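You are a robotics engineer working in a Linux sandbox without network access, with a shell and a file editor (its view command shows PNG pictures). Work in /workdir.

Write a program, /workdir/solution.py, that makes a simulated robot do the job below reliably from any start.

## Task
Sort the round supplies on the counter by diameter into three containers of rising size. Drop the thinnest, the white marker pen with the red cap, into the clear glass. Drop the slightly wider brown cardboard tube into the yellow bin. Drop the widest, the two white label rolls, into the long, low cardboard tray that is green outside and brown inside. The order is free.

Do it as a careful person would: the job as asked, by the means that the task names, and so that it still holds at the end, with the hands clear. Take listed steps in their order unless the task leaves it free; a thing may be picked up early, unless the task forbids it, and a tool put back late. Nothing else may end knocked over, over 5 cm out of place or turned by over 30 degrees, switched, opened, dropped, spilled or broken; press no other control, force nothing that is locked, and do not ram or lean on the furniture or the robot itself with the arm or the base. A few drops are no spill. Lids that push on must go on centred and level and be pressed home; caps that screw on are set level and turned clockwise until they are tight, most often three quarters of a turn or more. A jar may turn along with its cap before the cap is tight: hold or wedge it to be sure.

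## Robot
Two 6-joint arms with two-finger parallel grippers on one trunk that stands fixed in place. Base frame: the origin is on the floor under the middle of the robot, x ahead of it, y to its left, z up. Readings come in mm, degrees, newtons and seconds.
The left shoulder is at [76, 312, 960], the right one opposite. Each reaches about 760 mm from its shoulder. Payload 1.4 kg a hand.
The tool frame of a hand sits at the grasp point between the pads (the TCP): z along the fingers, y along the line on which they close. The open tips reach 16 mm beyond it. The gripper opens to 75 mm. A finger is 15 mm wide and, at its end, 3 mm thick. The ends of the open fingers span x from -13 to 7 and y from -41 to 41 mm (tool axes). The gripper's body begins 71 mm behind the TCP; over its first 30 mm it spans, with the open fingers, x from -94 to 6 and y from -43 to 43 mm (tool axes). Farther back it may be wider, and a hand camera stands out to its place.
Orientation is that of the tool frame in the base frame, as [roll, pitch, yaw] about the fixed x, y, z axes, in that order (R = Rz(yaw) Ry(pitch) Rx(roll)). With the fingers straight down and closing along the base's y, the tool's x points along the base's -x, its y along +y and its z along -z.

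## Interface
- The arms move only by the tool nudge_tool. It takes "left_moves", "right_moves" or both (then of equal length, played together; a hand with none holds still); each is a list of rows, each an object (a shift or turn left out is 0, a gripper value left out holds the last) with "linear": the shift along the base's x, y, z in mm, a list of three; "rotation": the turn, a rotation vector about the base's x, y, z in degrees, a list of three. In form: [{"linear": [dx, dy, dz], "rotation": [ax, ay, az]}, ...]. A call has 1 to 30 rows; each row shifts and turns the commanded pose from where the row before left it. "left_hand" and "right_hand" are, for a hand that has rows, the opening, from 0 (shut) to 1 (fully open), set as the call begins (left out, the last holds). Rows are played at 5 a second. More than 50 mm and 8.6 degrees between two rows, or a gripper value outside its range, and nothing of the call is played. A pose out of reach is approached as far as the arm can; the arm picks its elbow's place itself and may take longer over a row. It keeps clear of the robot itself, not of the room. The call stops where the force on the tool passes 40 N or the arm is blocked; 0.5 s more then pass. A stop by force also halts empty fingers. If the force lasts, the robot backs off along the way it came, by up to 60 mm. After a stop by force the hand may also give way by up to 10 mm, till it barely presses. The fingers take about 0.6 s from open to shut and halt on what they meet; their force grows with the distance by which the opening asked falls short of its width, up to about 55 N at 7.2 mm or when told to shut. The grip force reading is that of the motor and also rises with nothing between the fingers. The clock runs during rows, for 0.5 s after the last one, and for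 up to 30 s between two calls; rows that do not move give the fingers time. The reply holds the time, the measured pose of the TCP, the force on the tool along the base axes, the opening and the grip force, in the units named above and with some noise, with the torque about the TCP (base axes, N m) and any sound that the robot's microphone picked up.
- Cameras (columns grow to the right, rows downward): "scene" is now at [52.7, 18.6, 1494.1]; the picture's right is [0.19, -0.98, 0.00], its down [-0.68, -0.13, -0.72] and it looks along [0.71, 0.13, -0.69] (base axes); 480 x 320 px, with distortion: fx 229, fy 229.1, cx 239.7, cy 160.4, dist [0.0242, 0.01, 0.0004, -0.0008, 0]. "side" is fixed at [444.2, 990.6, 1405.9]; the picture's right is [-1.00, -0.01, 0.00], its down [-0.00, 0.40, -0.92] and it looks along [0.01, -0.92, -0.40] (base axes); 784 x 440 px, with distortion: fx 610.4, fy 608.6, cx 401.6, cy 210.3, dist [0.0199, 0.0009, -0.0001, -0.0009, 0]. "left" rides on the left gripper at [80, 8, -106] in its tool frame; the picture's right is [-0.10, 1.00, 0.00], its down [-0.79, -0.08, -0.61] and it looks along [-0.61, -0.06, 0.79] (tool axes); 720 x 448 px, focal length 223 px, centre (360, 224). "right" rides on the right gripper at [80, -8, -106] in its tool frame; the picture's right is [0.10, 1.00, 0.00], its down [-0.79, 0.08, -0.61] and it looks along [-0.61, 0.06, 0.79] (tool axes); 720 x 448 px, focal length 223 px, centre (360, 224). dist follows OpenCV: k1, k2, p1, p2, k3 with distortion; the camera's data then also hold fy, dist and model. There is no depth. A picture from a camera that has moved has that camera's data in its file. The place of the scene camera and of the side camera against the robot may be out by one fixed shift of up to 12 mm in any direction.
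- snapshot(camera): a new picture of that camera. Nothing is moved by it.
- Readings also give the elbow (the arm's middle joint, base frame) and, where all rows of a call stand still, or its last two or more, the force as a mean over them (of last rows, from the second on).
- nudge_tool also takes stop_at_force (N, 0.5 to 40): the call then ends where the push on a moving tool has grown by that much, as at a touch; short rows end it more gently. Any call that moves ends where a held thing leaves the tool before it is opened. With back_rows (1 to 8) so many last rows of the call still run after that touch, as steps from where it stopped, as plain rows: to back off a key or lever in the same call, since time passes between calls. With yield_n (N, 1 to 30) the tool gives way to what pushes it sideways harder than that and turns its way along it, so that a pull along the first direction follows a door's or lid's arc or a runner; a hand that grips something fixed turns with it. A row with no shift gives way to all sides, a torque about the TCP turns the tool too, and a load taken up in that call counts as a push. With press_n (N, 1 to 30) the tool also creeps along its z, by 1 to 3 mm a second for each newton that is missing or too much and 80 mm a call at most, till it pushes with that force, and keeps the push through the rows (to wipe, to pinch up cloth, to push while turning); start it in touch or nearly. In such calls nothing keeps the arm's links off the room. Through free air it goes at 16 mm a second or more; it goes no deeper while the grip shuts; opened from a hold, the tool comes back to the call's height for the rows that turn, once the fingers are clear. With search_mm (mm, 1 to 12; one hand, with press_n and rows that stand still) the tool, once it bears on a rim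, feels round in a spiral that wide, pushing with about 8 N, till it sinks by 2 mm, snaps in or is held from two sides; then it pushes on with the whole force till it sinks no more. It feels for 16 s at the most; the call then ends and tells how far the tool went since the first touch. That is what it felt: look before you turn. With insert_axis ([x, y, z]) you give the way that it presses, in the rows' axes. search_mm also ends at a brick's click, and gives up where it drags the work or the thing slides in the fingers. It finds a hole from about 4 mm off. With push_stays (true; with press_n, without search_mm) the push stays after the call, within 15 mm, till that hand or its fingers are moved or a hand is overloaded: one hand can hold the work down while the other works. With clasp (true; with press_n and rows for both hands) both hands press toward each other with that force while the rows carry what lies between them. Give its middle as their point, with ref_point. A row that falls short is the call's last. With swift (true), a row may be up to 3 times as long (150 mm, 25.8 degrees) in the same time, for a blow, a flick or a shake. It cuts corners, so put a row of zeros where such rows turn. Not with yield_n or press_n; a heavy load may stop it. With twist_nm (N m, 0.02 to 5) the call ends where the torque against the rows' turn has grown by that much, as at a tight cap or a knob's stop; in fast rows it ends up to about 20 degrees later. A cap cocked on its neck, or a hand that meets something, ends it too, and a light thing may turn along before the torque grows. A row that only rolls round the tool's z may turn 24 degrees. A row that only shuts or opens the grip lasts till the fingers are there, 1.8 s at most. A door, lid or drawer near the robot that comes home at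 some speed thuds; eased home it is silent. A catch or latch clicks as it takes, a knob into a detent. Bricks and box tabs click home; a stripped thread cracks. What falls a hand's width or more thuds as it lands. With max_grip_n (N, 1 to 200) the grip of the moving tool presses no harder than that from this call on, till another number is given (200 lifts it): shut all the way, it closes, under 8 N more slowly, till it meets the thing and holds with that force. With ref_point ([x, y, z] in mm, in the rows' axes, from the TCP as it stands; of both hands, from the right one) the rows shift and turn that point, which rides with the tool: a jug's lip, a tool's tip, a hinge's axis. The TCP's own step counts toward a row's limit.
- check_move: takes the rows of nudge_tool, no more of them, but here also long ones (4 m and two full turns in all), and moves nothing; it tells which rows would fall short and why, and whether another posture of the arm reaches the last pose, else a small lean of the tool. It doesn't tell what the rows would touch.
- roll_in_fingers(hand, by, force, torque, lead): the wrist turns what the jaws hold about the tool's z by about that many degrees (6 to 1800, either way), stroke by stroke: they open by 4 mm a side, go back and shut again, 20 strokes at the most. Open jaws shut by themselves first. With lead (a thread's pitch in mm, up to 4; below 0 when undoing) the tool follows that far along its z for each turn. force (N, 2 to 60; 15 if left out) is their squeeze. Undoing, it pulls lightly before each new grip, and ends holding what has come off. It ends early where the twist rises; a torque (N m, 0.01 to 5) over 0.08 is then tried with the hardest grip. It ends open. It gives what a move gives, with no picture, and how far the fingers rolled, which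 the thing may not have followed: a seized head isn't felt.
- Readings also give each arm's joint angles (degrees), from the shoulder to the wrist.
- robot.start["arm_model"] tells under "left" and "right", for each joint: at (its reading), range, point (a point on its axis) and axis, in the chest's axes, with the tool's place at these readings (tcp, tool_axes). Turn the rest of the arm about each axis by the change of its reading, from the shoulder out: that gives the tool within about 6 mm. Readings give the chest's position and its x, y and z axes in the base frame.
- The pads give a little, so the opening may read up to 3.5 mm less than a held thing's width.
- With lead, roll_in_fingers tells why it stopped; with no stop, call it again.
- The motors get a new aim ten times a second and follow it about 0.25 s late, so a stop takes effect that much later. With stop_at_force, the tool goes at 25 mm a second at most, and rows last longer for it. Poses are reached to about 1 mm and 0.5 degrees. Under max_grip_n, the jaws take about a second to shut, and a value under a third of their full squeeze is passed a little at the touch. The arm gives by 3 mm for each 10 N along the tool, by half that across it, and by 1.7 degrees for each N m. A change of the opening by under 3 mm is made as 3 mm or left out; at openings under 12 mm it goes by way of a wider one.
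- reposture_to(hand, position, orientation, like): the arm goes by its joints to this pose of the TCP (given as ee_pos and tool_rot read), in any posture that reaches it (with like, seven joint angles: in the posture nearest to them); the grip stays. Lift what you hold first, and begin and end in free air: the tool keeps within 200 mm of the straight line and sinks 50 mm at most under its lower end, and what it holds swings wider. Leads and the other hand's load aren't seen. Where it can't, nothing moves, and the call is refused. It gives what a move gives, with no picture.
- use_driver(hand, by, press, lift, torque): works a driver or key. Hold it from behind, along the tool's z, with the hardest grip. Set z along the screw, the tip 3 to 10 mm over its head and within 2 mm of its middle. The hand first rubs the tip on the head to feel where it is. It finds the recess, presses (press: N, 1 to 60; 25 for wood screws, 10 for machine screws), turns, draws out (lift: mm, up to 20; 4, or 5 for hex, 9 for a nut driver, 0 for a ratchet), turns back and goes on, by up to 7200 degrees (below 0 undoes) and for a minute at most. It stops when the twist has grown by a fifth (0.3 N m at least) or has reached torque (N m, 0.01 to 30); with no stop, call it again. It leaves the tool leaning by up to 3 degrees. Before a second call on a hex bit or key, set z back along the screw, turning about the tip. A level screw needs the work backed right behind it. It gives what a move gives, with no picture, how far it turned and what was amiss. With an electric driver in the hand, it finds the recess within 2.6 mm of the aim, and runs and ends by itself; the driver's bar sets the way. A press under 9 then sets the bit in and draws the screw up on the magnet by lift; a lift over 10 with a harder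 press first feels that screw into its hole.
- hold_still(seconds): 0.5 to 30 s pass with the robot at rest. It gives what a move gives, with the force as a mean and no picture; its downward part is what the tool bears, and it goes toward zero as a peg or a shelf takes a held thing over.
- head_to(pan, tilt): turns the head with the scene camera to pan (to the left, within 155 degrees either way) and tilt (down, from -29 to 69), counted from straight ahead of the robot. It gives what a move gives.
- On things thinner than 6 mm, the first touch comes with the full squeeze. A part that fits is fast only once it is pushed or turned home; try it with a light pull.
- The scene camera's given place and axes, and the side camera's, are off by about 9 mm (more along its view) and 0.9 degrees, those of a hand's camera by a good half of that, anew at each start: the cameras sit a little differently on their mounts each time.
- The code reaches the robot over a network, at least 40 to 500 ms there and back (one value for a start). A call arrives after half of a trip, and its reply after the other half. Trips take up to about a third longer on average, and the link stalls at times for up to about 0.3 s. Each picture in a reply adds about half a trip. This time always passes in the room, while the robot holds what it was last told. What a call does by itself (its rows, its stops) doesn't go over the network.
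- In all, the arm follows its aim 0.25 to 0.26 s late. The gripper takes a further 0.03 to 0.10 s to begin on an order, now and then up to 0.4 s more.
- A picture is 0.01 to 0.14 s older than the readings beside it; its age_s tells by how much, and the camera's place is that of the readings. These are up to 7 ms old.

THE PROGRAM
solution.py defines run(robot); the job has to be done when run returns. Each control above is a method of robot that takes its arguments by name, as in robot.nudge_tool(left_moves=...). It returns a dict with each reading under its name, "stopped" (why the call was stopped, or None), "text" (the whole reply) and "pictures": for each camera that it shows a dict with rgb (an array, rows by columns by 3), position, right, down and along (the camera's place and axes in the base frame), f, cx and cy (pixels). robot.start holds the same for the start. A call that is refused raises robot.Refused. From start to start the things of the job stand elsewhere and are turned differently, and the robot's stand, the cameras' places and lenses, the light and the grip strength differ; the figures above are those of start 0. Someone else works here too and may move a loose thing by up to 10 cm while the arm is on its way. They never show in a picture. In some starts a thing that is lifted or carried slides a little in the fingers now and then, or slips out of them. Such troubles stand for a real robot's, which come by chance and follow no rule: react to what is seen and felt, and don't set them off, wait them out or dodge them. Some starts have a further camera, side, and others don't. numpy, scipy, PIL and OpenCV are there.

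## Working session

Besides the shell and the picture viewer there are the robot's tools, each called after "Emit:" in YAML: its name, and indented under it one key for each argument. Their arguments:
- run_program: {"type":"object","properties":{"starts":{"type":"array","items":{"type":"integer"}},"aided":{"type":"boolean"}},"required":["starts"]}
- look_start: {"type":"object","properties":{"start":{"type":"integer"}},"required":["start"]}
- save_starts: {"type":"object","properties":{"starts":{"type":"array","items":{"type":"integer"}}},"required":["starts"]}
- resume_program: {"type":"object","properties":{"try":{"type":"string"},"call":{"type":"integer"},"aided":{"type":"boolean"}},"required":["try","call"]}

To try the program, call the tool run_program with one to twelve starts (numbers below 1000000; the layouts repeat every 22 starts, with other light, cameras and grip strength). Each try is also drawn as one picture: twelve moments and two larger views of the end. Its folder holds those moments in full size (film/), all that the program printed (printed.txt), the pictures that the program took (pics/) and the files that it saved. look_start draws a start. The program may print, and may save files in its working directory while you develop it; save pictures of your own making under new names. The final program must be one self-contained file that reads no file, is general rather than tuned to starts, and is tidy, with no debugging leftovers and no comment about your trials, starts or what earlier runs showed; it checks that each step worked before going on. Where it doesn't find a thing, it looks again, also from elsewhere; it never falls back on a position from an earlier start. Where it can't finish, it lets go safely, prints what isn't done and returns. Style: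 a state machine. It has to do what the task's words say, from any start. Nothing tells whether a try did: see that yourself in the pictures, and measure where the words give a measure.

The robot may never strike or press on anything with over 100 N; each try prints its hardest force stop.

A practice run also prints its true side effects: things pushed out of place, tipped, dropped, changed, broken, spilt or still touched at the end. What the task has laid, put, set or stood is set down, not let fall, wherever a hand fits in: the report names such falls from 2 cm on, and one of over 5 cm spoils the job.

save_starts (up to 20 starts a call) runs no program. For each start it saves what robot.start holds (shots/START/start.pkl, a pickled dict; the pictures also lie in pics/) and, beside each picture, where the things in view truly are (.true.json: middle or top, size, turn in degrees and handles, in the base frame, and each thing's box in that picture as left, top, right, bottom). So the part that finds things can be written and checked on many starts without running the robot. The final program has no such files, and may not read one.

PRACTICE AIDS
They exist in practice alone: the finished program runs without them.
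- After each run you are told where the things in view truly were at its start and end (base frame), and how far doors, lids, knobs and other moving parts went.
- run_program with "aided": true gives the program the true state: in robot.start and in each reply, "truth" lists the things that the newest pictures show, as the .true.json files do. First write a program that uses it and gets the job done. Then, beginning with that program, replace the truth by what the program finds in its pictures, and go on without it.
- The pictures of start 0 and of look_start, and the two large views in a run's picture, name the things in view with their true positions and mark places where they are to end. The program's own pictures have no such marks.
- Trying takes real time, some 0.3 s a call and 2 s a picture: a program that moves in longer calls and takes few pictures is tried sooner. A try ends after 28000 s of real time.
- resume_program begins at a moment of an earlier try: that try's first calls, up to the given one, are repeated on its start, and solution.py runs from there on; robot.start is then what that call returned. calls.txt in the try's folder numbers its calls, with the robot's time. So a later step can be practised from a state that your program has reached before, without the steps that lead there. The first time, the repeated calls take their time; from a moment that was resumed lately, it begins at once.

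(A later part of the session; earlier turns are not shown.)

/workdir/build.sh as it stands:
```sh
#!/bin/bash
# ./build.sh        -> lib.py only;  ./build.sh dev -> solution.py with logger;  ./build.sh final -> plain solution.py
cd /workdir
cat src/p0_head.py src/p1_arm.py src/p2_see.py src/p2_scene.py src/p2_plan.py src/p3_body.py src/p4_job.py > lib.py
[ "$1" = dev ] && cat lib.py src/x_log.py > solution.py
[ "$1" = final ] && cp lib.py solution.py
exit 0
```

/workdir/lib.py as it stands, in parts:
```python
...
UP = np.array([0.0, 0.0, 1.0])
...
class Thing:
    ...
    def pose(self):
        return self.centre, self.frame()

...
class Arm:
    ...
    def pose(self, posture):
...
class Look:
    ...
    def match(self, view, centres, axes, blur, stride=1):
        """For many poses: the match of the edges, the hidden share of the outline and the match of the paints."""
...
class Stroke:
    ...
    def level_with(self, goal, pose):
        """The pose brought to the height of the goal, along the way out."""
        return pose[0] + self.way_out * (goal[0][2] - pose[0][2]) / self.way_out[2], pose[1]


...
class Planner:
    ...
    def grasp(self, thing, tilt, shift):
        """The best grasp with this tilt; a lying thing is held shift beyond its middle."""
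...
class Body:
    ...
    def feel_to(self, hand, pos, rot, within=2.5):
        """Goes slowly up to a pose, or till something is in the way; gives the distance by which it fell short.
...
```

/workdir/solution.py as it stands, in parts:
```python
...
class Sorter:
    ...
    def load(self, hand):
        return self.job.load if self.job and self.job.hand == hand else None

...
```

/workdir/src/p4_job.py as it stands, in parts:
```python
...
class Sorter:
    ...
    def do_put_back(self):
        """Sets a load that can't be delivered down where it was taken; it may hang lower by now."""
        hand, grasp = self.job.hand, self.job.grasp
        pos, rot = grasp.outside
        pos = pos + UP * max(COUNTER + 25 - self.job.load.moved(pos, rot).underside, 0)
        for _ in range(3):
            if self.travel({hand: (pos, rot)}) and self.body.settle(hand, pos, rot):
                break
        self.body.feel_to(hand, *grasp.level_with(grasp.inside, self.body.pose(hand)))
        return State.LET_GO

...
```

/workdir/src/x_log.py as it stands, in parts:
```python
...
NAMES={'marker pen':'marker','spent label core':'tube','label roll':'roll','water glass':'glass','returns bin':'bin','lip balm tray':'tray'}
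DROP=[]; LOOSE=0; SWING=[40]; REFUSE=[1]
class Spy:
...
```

```bash
cd /workdir && python3 rep.py 029; for s in 12 20 15; do echo == $s; sed -n '/marker left/,$p' runs/029_start$s/out.txt | grep -E "marker left|load|gap|INJ|LET_GO|PUT_BACK|STOPPED"; done; echo == 7; sed -n '/marker left/,$p' runs/029_start7/out.txt | grep -v "roll\*" | head -40 | cut -c1-150; grep -n STOPPED runs/029_start7/out.txt
```

```text
029_start12 257s ok ok ok SURVEY CHOOSE APPROACH AIM GRIP CARRY PUT_BACK LET_GO ok SURVEY CHOOSE FINISH | Done: all supplies are in their containers.
     track tube 0.87 roll 0.72 bin 0.55 glass 0.46 tray 0.63 marker 0.71 | min glass 0.51 | missing []
029_start15 249s ok ok ok SURVEY CHOOSE APPROACH AIM GRIP CARRY ALIGN LOWER RELEASE VERIFY SURVEY CHOOSE FINISH | Done: all supplies are in their containers.
     track tube 0.71 roll 0.71 bin 0.48 tray 0.35 marker 0.80 glass 0.64 | min glass 0.35 | missing ["['marker']"]
029_start20 292s ok ok ok SURVEY CHOOSE APPROACH AIM GRIP CARRY PUT_BACK LET_GO SURVEY CHOOSE APPROACH AIM GRIP LET_GO ok SURVEY CHOOSE FINISH | Done: all supplies are in their containers.
     track tube 0.84 bin 0.35 glass 0.62 roll 0.54 tray 0.38 marker 0.59 | min glass 0.42 marker* 0.54 | missing ["['marker']"]
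029_start7 287s ok ok ok SURVEY CHOOSE APPROACH AIM GRIP CARRY PUT_BACK LET_GO ok SURVEY CHOOSE FINISH | Done: all supplies are in their containers.
     track tube 0.88 marker 0.72 glass 0.50 bin 0.46 roll 0.72 tray 0.56 | min glass 0.37 | missing ["['marker']"]
== 12
     marker left [610.  202.  870.9] cost 7.3 tilt 20 cpu 0.5
     INJECTED swing -40 from -70.37512992902066
     gap 16.0 tcp [563.2 210.8 957.2]
     load 0.82 d=62.5 [-12.2   0.7  43.6] ang -30 err [-1.2  0.8 -0.4] gap 16.0
180 PUT_BACK
195 LET_GO
     marker left [607.8 198.  871.8] cost 7.5 tilt 20 cpu 0.5
     gap 16.0 tcp [574.  208.1 881.6]
     load 0.64 d=5.9 [-29.1  -0.7  21. ] ang -70 err [6.9 7.6 4.3] gap 16.0
     load 0.57 d=1.8 [-28.6  -0.1  19.7] ang -70 err [0.8 5.  1.8] gap 16.0
     load 0.60 d=2.2 [-28.9   1.   19.5] ang -70 err [-1.6 -0.4  4.5] gap 16.0
== 20
     marker left [619.8 343.6 866.7] cost 6.2 tilt 20 cpu 0.8
     INJECTED swing -6 from -70.22800478348897
     gap 19.5 tcp [601.4 357.7 966.1]
     load 0.50 d=9.1 [-35.8  -1.3  24.4] ang 112 err [14.8 -9.9 89. ] gap 19.5
175 PUT_BACK
186 LET_GO
     marker left [621.3 346.4 867.9] cost 6.4 tilt 20 cpu 0.8
     gap 0.0 tcp [600.8 362.5 879. ]
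222 LET_GO
     marker left [593.1 437.5 869.8] cost 4.6 tilt -30 cpu 1.1
     gap 18.9 tcp [568.8 462.1 874.7]
     load 0.62 d=7.4 [34.6  0.2 29.4] ang -120 err [ 7.9 -2.9 -0.6] gap 18.9
     load 0.71 d=1.0 [34.  -0.1 29.4] ang -120 err [ 1.3 -1.5  2.7] gap 18.8
     load 0.66 d=1.0 [34.2 -0.3 29.6] ang -121 err [ 8.8 -2.3  3.2] gap 18.8
== 15
     marker left [425.5 412.5 866.8] cost 1.4 tilt -15 cpu 1.2
     INJECTED swing -23 from 74.84942193322563
     gap 16.0 tcp [420.  382.8 959.4]
     load 0.72 d=31.9 [32.9 -0.1  3.8] ang 96 err [-2.1  3.4 -1.3] gap 16.0
     load 0.63 d=1.3 [33.1  0.4  3.4] ang 96 err [-0.5 -0.1 -1.5] gap 16.0
     load 0.67 d=1.6 [33.4  0.3  4. ] ang 95 err [ 2.7 -1.4 -1.9] gap 16.0
== 7
     marker left [404.  197.4 868.8] cost 2.1 tilt 5 cpu 1.6
167 APPROACH
     move 94mm 53deg left [ 0.6  1.1 10. ] 1.7 F [0.4, 1.7, 1.3] 
     move 10mm 2deg left [-1.1 -2.1 -1.8] 0.5 F [-3.8, 1.7, -0.1] 
     move 3mm 1deg left [-0.9  0.4 -1.3] 0.4 F [-0.9, 0.9, 0.3] 
182 AIM
     track marker hid 0.00 ('0.72', 'moved 2.1', 'err', '[-2.2 -0.  -0.3]')
     track glass hid 0.00 ('0.52', 'moved 3.0', 'err', '[ 2.9 -2.3]')
182 GRIP
     move 81mm 0deg left [1.  1.3 2.4] 0.2 F [-1.4, 1.2, 0.5] 
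     move 95mm 1deg left [-2.7  1.4 -8.4] 0.9 F [0.0, -0.2, -1.8] 
     INJECTED swing -40 from 95.07154243742963
     gap 16.0 tcp [416.8 179.5 960.7]
200 CARRY
     load 0.44 d=52.3 [18.9 -0.7 -6.9] ang 131 err [-0.3 -2.7 82.4] gap 16.0
200 PUT_BACK
     move 34mm 40deg left [ 0.1 -2.   9.3] 1.3 F [-4.2, 2.2, -2.4] 
     move 10mm 1deg left [ 2.1 -0.6  2.6] 0.7 F [-0.4, 1.5, 0.7] 
     move 3mm 1deg left [ 1.4  0.3 -3.5] 0.2 F [-1.7, 0.9, 1.5] 
     move 4mm 0deg left [ 0.4  0.1 -4.1] 0.5 F [-1.5, 0.5, -0.3] 
     move 77mm 0deg left [-6.2  5.6 19.1] 0.4 F [-5.5, 4.5, 6.3] 
     move 21mm 0deg left [-8.1  7.5 14.1] 2.2 F [-6.0, 4.3, 13.8] 
217 LET_GO
     move 83mm 0deg left [ 0.6 -2.7 -8.7] 0.5 F [-0.2, 0.2, -1.8] 
220 SURVEY
229 CHOOSE
     marker left [395.8 205.7 868.3] cost 1.9 tilt 5 cpu 1.7
229 APPROACH
     move 98mm 53deg left [0.  0.3 4.8] 0.8 F [-0.8, 0.4, 1.9] 
     move 5mm 1deg left [-0.8  0.1 -0.4] 0.2 F [-0.3, 1.1, 0.0] 
243 AIM
     track marker hid 0.00 ('0.76', 'moved 2.7', 'err', '[-2.5 -1.   0.3]')
     track glass hid 0.00 ('0.53', 'moved 3.8', 'err', '[ 3.3 -2.4]')
243 GRIP
     move 73mm 1deg left [ 3.  -0.7  1.2] 0.5 F [0.2, 0.4, 1.2] 
     gap 16.0 tcp [416.5 178.3 876.8]
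250 LIFT
     move 75mm 0deg left [ -3.3  -1.8 -10.5] 1.6 F [-0.2, 0.0, -2.3] 
253 CARRY
     load 0.65 d=1.4 [34.3 -0.3  5. ] ang 94 err [-0.8  1.4  0.1] gap 16.0
```

```bash
cd /workdir && python3 - <<'E'
import pickle
D=pickle.load(open('/workdir/runs/029_start7/log.pkl','rb'))['log']
for e in D:
    if e.get('stopped'): print(e['n'],e['state'],e['time'],e['stopped'][:120],e['left_ee_pos'],e['left_tool_rot'],len(e['kw']['left_moves']),e['kw']['left_moves'][2])
E
sed -i 's/SWING=\[40\]; REFUSE=\[1\]/SWING=[]; REFUSE=[]/' src/x_log.py; ./build.sh final; cp solution.py final_v2.py; md5sum solution.py; awk 'length>120' solution.py; python3 -m pyflakes solution.py 2>&1 | head; diff final_v1.py solution.py
```

```text
f4afa93cf30fc5463f734a95e9dae28a  solution.py
python3.13: No module named pyflakes
15a16
> ACROSS = np.array([0.0, 1.0, 0.0])
452a454,455
> PAD_MIDDLE = np.array([0.0, 0.0, 9.0])
> LINE_OF_SIGHT = unit(PAD_MIDDLE - [80, 0, -106])
607,609c610,618
< def refine(view, thing, shifts, turns, **options):
<     """The pose near that of thing which fits the view best, within about these shifts and turns (degrees)."""
<     look = LOOKS[thing.kind]
---
> def rated(view, kind, centres, axes):
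>     """A thing in the first of these poses, scored by how well the view shows it there."""
>     edges, hidden, paints = (float(value[0]) for value in LOOKS[kind].match(view, centres, axes, 0))
>     return Thing(kind, centres[0], axes[0], edges / max(1 - hidden, 0.6) * paints)
> 
> 
> def fit_near(view, thing, spread=5.0):
>     """Refines the pose of a thing at rest: it may be turned if it lies, and may lean if it is a standing marker."""
>     turns = [0, 0, spread] if not thing.upright else [3, 3, 0] if thing.kind == "marker" else [0, 0, 0]
614,617c623,625
<     best = poses(climb(lambda offsets, blur: look.merit(view, *poses(offsets), blur),
<                        [*shifts, *np.radians(turns)], **options)[None])
<     edges, hidden, paints = (float(value[0]) for value in look.match(view, *best, 0))
<     return Thing(thing.kind, best[0][0], best[1][0], edges / max(1 - hidden, 0.6) * paints)
---
>     best = climb(lambda offsets, blur: LOOKS[thing.kind].merit(view, *poses(offsets), blur),
>                  [spread, spread, 2.5, *np.radians(turns)])
>     return rated(view, thing.kind, *poses(best[None]))
620,623c628,653
< def fit_near(view, thing, spread=5.0):
<     """Refines the pose of a thing at rest: it may be turned if it lies, and may lean if it is a standing marker."""
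<     turns = [0, 0, spread] if not thing.upright else [3, 3, 0] if thing.kind == "marker" else [0, 0, 0]
<     return refine(view, thing, [spread, spread, 2.5], turns)
---
> def end_on(kind, axes, within):
>     """For a held marker, up to 1 as it points within so many degrees of the hand's camera, which hides its swing."""
>     aside = np.degrees(np.arccos(np.minimum(np.abs(axes @ LINE_OF_SIGHT), 1)))
>     return (kind == "marker") * ramp(aside, within, 6)
> 
> 
> def fit_held(view, load, pinch):
>     """How a held supply sits, from a view in the tool frame: it may swing about the pinch and slide through it."""
>     level, along = unit(load.axis * [1, 0, 1]), load.axis @ (load.centre - pinch)
> 
>     def poses(offsets, start):
>         swing, skew, slide, depth, side = offsets.T[..., None]
>         axes = unit(turn((start + swing) * ACROSS) @ level + skew * ACROSS)
>         return pinch + axes * (along + slide) + np.cross(axes, ACROSS) * depth + side * ACROSS, axes
> 
>     def doubt(offsets, start):
>         return 0.003 * dot(offsets[:, 3:], offsets[:, 3:]) + 0.3 * end_on(load.kind, poses(offsets, start)[1], 18)
> 
>     def fit(start):
>         best = climb(lambda offsets, blur: LOOKS[load.kind].merit(view, *poses(offsets, start), blur)
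>                      - doubt(offsets, start), [0.1, 0.04, 9, 3, 1.2], count=300)[None]
>         thing = rated(view, load.kind, *poses(best, start))
>         return thing, thing.score - doubt(best, start)[0] - (0.08 if start else 0.0)
> 
>     starts = np.radians(np.arange(-90, 91, 15)) if load.kind == "marker" else [0.0]
>     return max(map(fit, starts), key=lambda pair: pair[1])[0]
803c833
< MARKER_HOLDS = {33.0: 0.0, -33.0: 1.5, 52.0: 4.0, -52.0: 5.5}  # distance from the middle toward the cap: its cost
---
> MARKER_HOLDS = {33.0: 0.0, -33.0: 1.5, 52.0: 4.0, -52.0: 5.5}  # distance beyond the middle: its cost
962c992,993
<             place = grasp and self.place(as_held(thing, grasp.pos, grasp.rot), container)
---
>             load = grasp and as_held(thing, grasp.pos, grasp.rot)
>             place = load and self.place(load, container)
964c995,996
<                 extra = place.cost + 0.3 * angle_between(grasp.rot, place.rot) + holds[shift]
---
>                 extra = (place.cost + 0.3 * angle_between(grasp.rot, place.rot) + holds[shift]
>                          + 6 * end_on(load.kind, load.axis, 35))
1162c1194
<     """One supply on its way: load is the supply in the tool frame while it is held."""
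---
>     """One supply on its way. While it is held, load is the supply and pinch its held point, in the tool frame."""
1167a1200
>     pinch: np.ndarray = None
1235,1236c1268,1269
<         seen = refine(view, job.load, [6, 0.7, 6], [1, 10, 1], count=400)
<         job.load = seen if seen.score > LIKELY else job.load
---
>         seen = fit_held(view, job.load, job.pinch)
>         job.load = seen if seen.score > LIKELY else replace(job.load, score=0.0)
1339a1373
>         job.pinch = job.load.centre + job.load.axis * (job.load.axis @ (PAD_MIDDLE - job.load.centre))
1374c1408
<         """Lowers the load into the container, unless it has slid in the fingers or the container has moved."""
---
>         """Lowers the load into the container, unless it has slid or doesn't show, or the container has moved."""
1378c1412,1413
<         if job.load.apart(planned) > 10 or self.scene.has_moved(view, self.scene.home(job.thing.kind)):
---
>         unseen = job.load.score < LIKELY and job.carries < MAX_CARRIES // 2
>         if unseen or job.load.apart(planned) > 10 or self.scene.has_moved(view, self.scene.home(job.thing.kind)):
1400c1435
<         """Sets a load that can't be delivered down where it was taken."""
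---
>         """Sets a load that can't be delivered down where it was taken; it may hang lower by now."""
1401a1437,1438
>         pos, rot = grasp.outside
>         pos = pos + UP * max(COUNTER + 25 - self.job.load.moved(pos, rot).underside, 0)
1403c1440
<             if self.travel({hand: grasp.outside}) and self.body.settle(hand, *grasp.outside):
---
>             if self.travel({hand: (pos, rot)}) and self.body.settle(hand, pos, rot):Traceback (most recent call last):
  File "<stdin>", line 4, in <module>
IndexError: list index out of range
```

```bash
cd /workdir && python3 - <<'E'
import pickle
D=pickle.load(open('/workdir/runs/029_start7/log.pkl','rb'))['log']
for i,e in enumerate(D):
    if e.get('stopped'):
        for f in D[i-2:i+2]: print(f['n'],f['state'],f['time'],(f['stopped'] or '')[:160],f['left_ee_pos'],f['left_tool_rot'],f['left_wrist_force'],f['left_finger_gap'],{k:(len(v) if isinstance(v,list) else v) for k,v in f['kw'].items()})
E
```

```text
107 PUT_BACK 214.6  [415.3, 183.3, 896.9] [-178.0, 2.1, 130.0] [-5.5, 4.5, 6.3] 16.0 {'left_moves': 9, 'stop_at_force': 20.0}
108 PUT_BACK 216.7  [413.5, 185.2, 892.2] [-177.9, 0.1, 130.2] [-6.0, 4.3, 13.8] 16.0 {'left_moves': 6, 'stop_at_force': 20.0}
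109 LET_GO 217.9 stopped in row 1 (left hand): the force on the tool passed its limit at 44 N (the readings are from after the stop); the commanded pose is now the measured one [418.9, 183.6, 877.4] [-178.1, -0.3, 130.1] [2.7, -0.9, 0.2] 41.7 {'left_moves': 2, 'left_hand': 0.56}
110 LET_GO 220.5  [392.5, 213.2, 939.5] [-177.7, -0.6, 130.2] [-0.2, 0.2, -1.8] 41.7 {'left_moves': 9}
```

```bash
cd /workdir && python3 - <<'E'
import re,glob,numpy as np
R={}
for f in sorted(glob.glob('runs/0[12]*/out.txt')):
    st=None
    for line in open(f):
        m=re.match(r'\d+ ([A-Z_]+)$',line)
        if m: st=m[1]; continue
        m=re.match(r'\s+move (\d+)mm \d+deg left \[(.*?)\] \S+ F (\[.*?\]) ?(STOPPED)?',line)
        if m and st in('GRIP','LOWER','PUT_BACK') and int(m[1])>45 and not m[4]:
            e=np.array(m[2].split(),float); R.setdefault(st,[]).append((e[2],f[5:-8],m[3]))
for k,v in R.items():
    v.sort(); print(k,len(v),np.percentile([x[0] for x in v],[0,10,50,90,99]),v[-4:])
E
```

```text
GRIP 268 [-35.5     0.5     4.95   10.13   14.966] [(np.float64(14.9), '013_start14', '[0.9, -0.1, 2.0]'), (np.float64(15.1), '026_start20', '[-0.2, 0.7, 1.3]'), (np.float64(16.2), '020_start56', '[0.6, 0.6, 1.5]'), (np.float64(18.4), '014_start1', '[-0.5, 0.5, 2.0]')]
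LOWER 208 [-10.2   -1.3    5.    15.43  20.6 ] [(np.float64(20.6), '012_start1', '[1.1, -0.1, 1.5]'), (np.float64(20.6), '014_start1', '[-0.5, 0.2, 2.4]'), (np.float64(20.6), '020_start56', '[0.6, 0.0, 1.1]'), (np.float64(23.1), '026_start20', '[0.0, -0.4, 0.5]')]
PUT_BACK 13 [-15.9  -11.56  10.4   18.3   19.04] [(np.float64(16.0), '012_start1', '[0.8, -0.7, 2.0]'), (np.float64(17.1), '012_start1', '[-0.8, 0.0, 1.2]'), (np.float64(18.6), '012_start1', '[0.5, -0.5, 2.0]'), (np.float64(19.1), '029_start7', '[-5.5, 4.5, 6.3]')]
```

```bash
cd /workdir && python3 - <<'E'
def sub(f,a,b):
    s=open(f).read(); assert s.count(a)==1,(f,a,s.count(a)); open(f,'w').write(s.replace(a,b))
sub('src/p4_job.py','''        self.body.feel_to(hand, *grasp.level_with(grasp.inside, self.body.pose(hand)))
''','''        self.body.feel_to(hand, *grasp.level_with((grasp.pos + UP * 7, rot), self.body.pose(hand)), 8.0)
''')
sub('src/x_log.py','SWING=[]; REFUSE=[]','SWING=[40]; REFUSE=[1]')
E
./build.sh dev
```

```text
(no output)
```

Emit:
run_program:
  starts: [7,4]
  aided: true

```text
start 7: the program ran to its end; ended at 291 s after 141 calls; force stops 0; side effects: none; picture: runs/030_start7/film.png
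truly, at the start (base frame, mm): marker pen middle [405.0, 196.0, 869.0], turned 129.0 degrees; water glass middle [592.0, 205.0, 906.0], turned -172.0 degrees; spent label core middle [491.0, 105.0, 887.0], turned 147.0 degrees; returns bin middle [590.0, -60.0, 902.0], turned -90.0 degrees; label roll middle [418.0, -257.0, 887.0], turned -107.0 degrees; lip balm tray top [560.0, -330.0, 862.0], turned -90.0 degrees; label roll middle [420.0, -73.0, 887.0], turned 114.0 degrees; lip balm tray middle [560.0, -330.0, 890.0], turned -90.0 degrees; price checker switch middle [656.0, 288.0, 899.0], turned to 12.0 degrees (shut -12.0, open 12.0); void key middle [656.0, 210.0, 898.0], slid to -0.0 (shut 0.0, open 3.0); clear key middle [656.0, 150.0, 898.0], slid to -0.0 (shut 0.0, open 3.0); mint swirl lid middle [700.0, 415.0, 883.0], turned -90.0 degrees; lemon swirl lid middle [700.0, 490.0, 883.0], turned -90.0 degrees; lemon lip balm tester middle [700.0, 490.0, 866.0], turned -90.0 degrees; left counter cupboard door middle [429.0, 299.0, 491.0], turned to 0.0 degrees (shut 0.0, open 108.0); mint lip balm middle [700.0, 605.0, 877.0], turned -85.0 degrees
truly, at the end (base frame, mm): marker pen middle [590.0, 203.0, 940.0], turned 64.0 degrees; water glass middle [592.0, 205.0, 906.0], turned -172.0 degrees; spent label core middle [544.0, -51.0, 890.0], turned 121.0 degrees; returns bin middle [564.0, -56.0, 902.0], turned -90.0 degrees; label roll middle [565.0, -262.0, 890.0], turned -118.0 degrees; lip balm tray top [560.0, -330.0, 862.0], turned -90.0 degrees; label roll middle [562.0, -401.0, 890.0], turned 92.0 degrees; lip balm tray middle [560.0, -330.0, 890.0], turned -90.0 degrees; cash box key middle [672.0, -530.0, 946.0], turned to 0.0 degrees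 (shut 0.0, open 90.0); price checker switch middle [656.0, 288.0, 899.0], turned to 12.0 degrees (shut -12.0, open 12.0); mint swirl lid middle [700.0, 415.0, 883.0], turned -90.0 degrees; lemon swirl lid middle [700.0, 490.0, 883.0], turned -90.0 degrees; mint lip balm tester middle [700.0, 415.0, 866.0], turned -90.0 degrees; lemon lip balm tester middle [700.0, 490.0, 866.0], turned -90.0 degrees; void key middle [656.0, 210.0, 898.0], slid to -0.0 (shut 0.0, open 3.0); cash box lid middle [737.0, -530.0, 950.0], turned to -0.0 degrees (shut 0.0, open 105.0)
truly, parts that move: price checker switch turns from -12 (shut) to 12 (open) degrees: 12 at the start, 12 to 12 on the way, 12 at the end; void key slides from 0 (shut) to 3 (open) mm: -0 at the start, -0 to -0 on the way, -0 at the end; clear key slides from 0 (shut) to 3 (open) mm: -0 at the start, -0 to -0 on the way, -0 at the end; left counter cupboard door turns from 0 (shut) to 108 (open) degrees: 0 at the start, 0 to 0 on the way, 0 at the end; cash box key turns from 0 (shut) to 90 (open) degrees: 0 at the start, 0 to 0 on the way, 0 at the end; print key slides from 0 (shut) to 3 (open) mm: -0 at the start, -0 to -0 on the way, -0 at the end; label printer lid turns from 0 (shut) to 110 (open) degrees: -0 at the start, -0 to -0 on the way, -0 at the end; top supply chest drawer slides from 0 (shut) to 615 (open) mm: 0 at the start, 0 to 0 on the way, 0 at the end
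Done: all supplies are in their containers.

start 4: the program ran to its end; ended at 258 s after 139 calls; force stops 0; side effects: none; picture: runs/030_start4/film.png
truly, at the start (base frame, mm): marker pen middle [588.0, 249.0, 869.0], turned 172.0 degrees; water glass middle [630.0, 146.0, 906.0], turned 163.0 degrees; spent label core middle [466.0, 98.0, 887.0], turned 35.0 degrees; returns bin middle [640.0, -10.0, 902.0], turned -90.0 degrees; label roll middle [460.0, -205.0, 887.0], turned -48.0 degrees; lip balm tray top [610.0, -280.0, 862.0], turned -90.0 degrees; label roll middle [490.0, -48.0, 887.0], turned 11.0 degrees; lip balm tray middle [610.0, -280.0, 890.0], turned -90.0 degrees; price checker switch middle [706.0, 338.0, 899.0], turned to 12.0 degrees (shut -12.0, open 12.0); void key middle [706.0, 260.0, 898.0], slid to -0.0 (shut 0.0, open 3.0); clear key middle [706.0, 200.0, 898.0], slid to -0.0 (shut 0.0, open 3.0); cash box key middle [722.0, -480.0, 946.0], turned to 0.0 degrees (shut 0.0, open 90.0); top supply chest drawer middle [744.0, -370.0, 744.0], slid to 0.0 (shut 0.0, open 615.0); mint swirl lid middle [750.0, 465.0, 883.0], turned -90.0 degrees; mint lip balm tester middle [750.0, 465.0, 866.0], turned -90.0 degrees; left counter cupboard door middle [479.0, 349.0, 491.0], turned to 0.0 degrees (shut 0.0, open 108.0)
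truly, at the end (base frame, mm): marker pen middle [624.0, 136.0, 932.0], turned -121.0 degrees; water glass middle [630.0, 146.0, 906.0], turned 163.0 degrees; spent label core middle [615.0, -14.0, 890.0], turned 45.0 degrees; returns bin middle [640.0, -10.0, 902.0], turned -90.0 degrees; label roll middle [618.0, -343.0, 890.0], turned -58.0 degrees; lip balm tray top [610.0, -280.0, 862.0], turned -90.0 degrees; label roll middle [615.0, -204.0, 890.0], turned 1.0 degrees; lip balm tray middle [610.0, -280.0, 890.0], turned -90.0 degrees; cash box key middle [722.0, -480.0, 946.0], turned to 0.0 degrees (shut 0.0, open 90.0); price checker switch middle [706.0, 338.0, 899.0], turned to 12.0 degrees (shut -12.0, open 12.0); void key middle [706.0, 260.0, 898.0], slid to -0.0 (shut 0.0, open 3.0); mint swirl lid middle [750.0, 465.0, 883.0], turned -90.0 degrees; mint lip balm tester middle [750.0, 465.0, 866.0], turned -90.0 degrees; lemon swirl lid middle [750.0, 540.0, 883.0], turned -90.0 degrees; clear key middle [706.0, 200.0, 898.0], slid to -0.0 (shut 0.0, open 3.0); cash box lid middle [787.0, -480.0, 950.0], turned to -0.0 degrees (shut 0.0, open 105.0)
truly, parts that move: price checker switch turns from -12 (shut) to 12 (open) degrees: 12 at the start, 12 to 12 on the way, 12 at the end; void key slides from 0 (shut) to 3 (open) mm: -0 at the start, -0 to -0 on the way, -0 at the end; clear key slides from 0 (shut) to 3 (open) mm: -0 at the start, -0 to -0 on the way, -0 at the end; cash box key turns from 0 (shut) to 90 (open) degrees: 0 at the start, 0 to 0 on the way, 0 at the end; top supply chest drawer slides from 0 (shut) to 615 (open) mm: 0 at the start, 0 to 0 on the way, 0 at the end; left counter cupboard door turns from 0 (shut) to 108 (open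) degrees: 0 at the start, 0 to 0 on the way, 0 at the end; cash box lid turns from 0 (shut) to 105 (open) degrees: -0 at the start, -0 to -0 on the way, -0 at the end; print key slides from 0 (shut) to 3 (open) mm: -0 at the start, -0 to -0 on the way, -0 at the end
Done: all supplies are in their containers.
```

```bash
cd /workdir && python3 rep.py 030; sed -i 's/SWING=\[40\]; REFUSE=\[1\]/SWING=[]; REFUSE=[]/' src/x_log.py; ./build.sh final; cp solution.py final_v2.py; md5sum solution.py; awk 'length>120' solution.py; grep -nE "open\(|pickle|truth|Spy|INJECT" solution.py; python3 -c "import solution"
```

```text
030_start4 253s ok ok ok SURVEY CHOOSE APPROACH AIM GRIP CARRY PUT_BACK LET_GO ok SURVEY CHOOSE FINISH | Done: all supplies are in their containers.
     track tube 0.80 roll 0.69 bin 0.45 glass 0.48 tray 0.48 marker 0.69 | min glass 0.42 | missing []
030_start7 283s SURVEY CHOOSE APPROACH AIM GRIP LIFT CARRY ALIGN CARRY ALIGN LOWER RELEASE VERIFY ok ok SURVEY CHOOSE APPROACH AIM GRIP CARRY PUT_BACK LET_GO ok SURVEY CHOOSE FINISH | Done: all supplies are in their containers.
     bin moved [-30   3] by call 17 AIM bin moved [4 1] by call 35 VERIFY track tube 0.89 marker 0.71 glass 0.44 bin 0.42 roll 0.74 tray 0.33 | min glass 0.40 | missing ["['marker']"]
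1894a6c72291203b0585334c87eb1df3  solution.py
```

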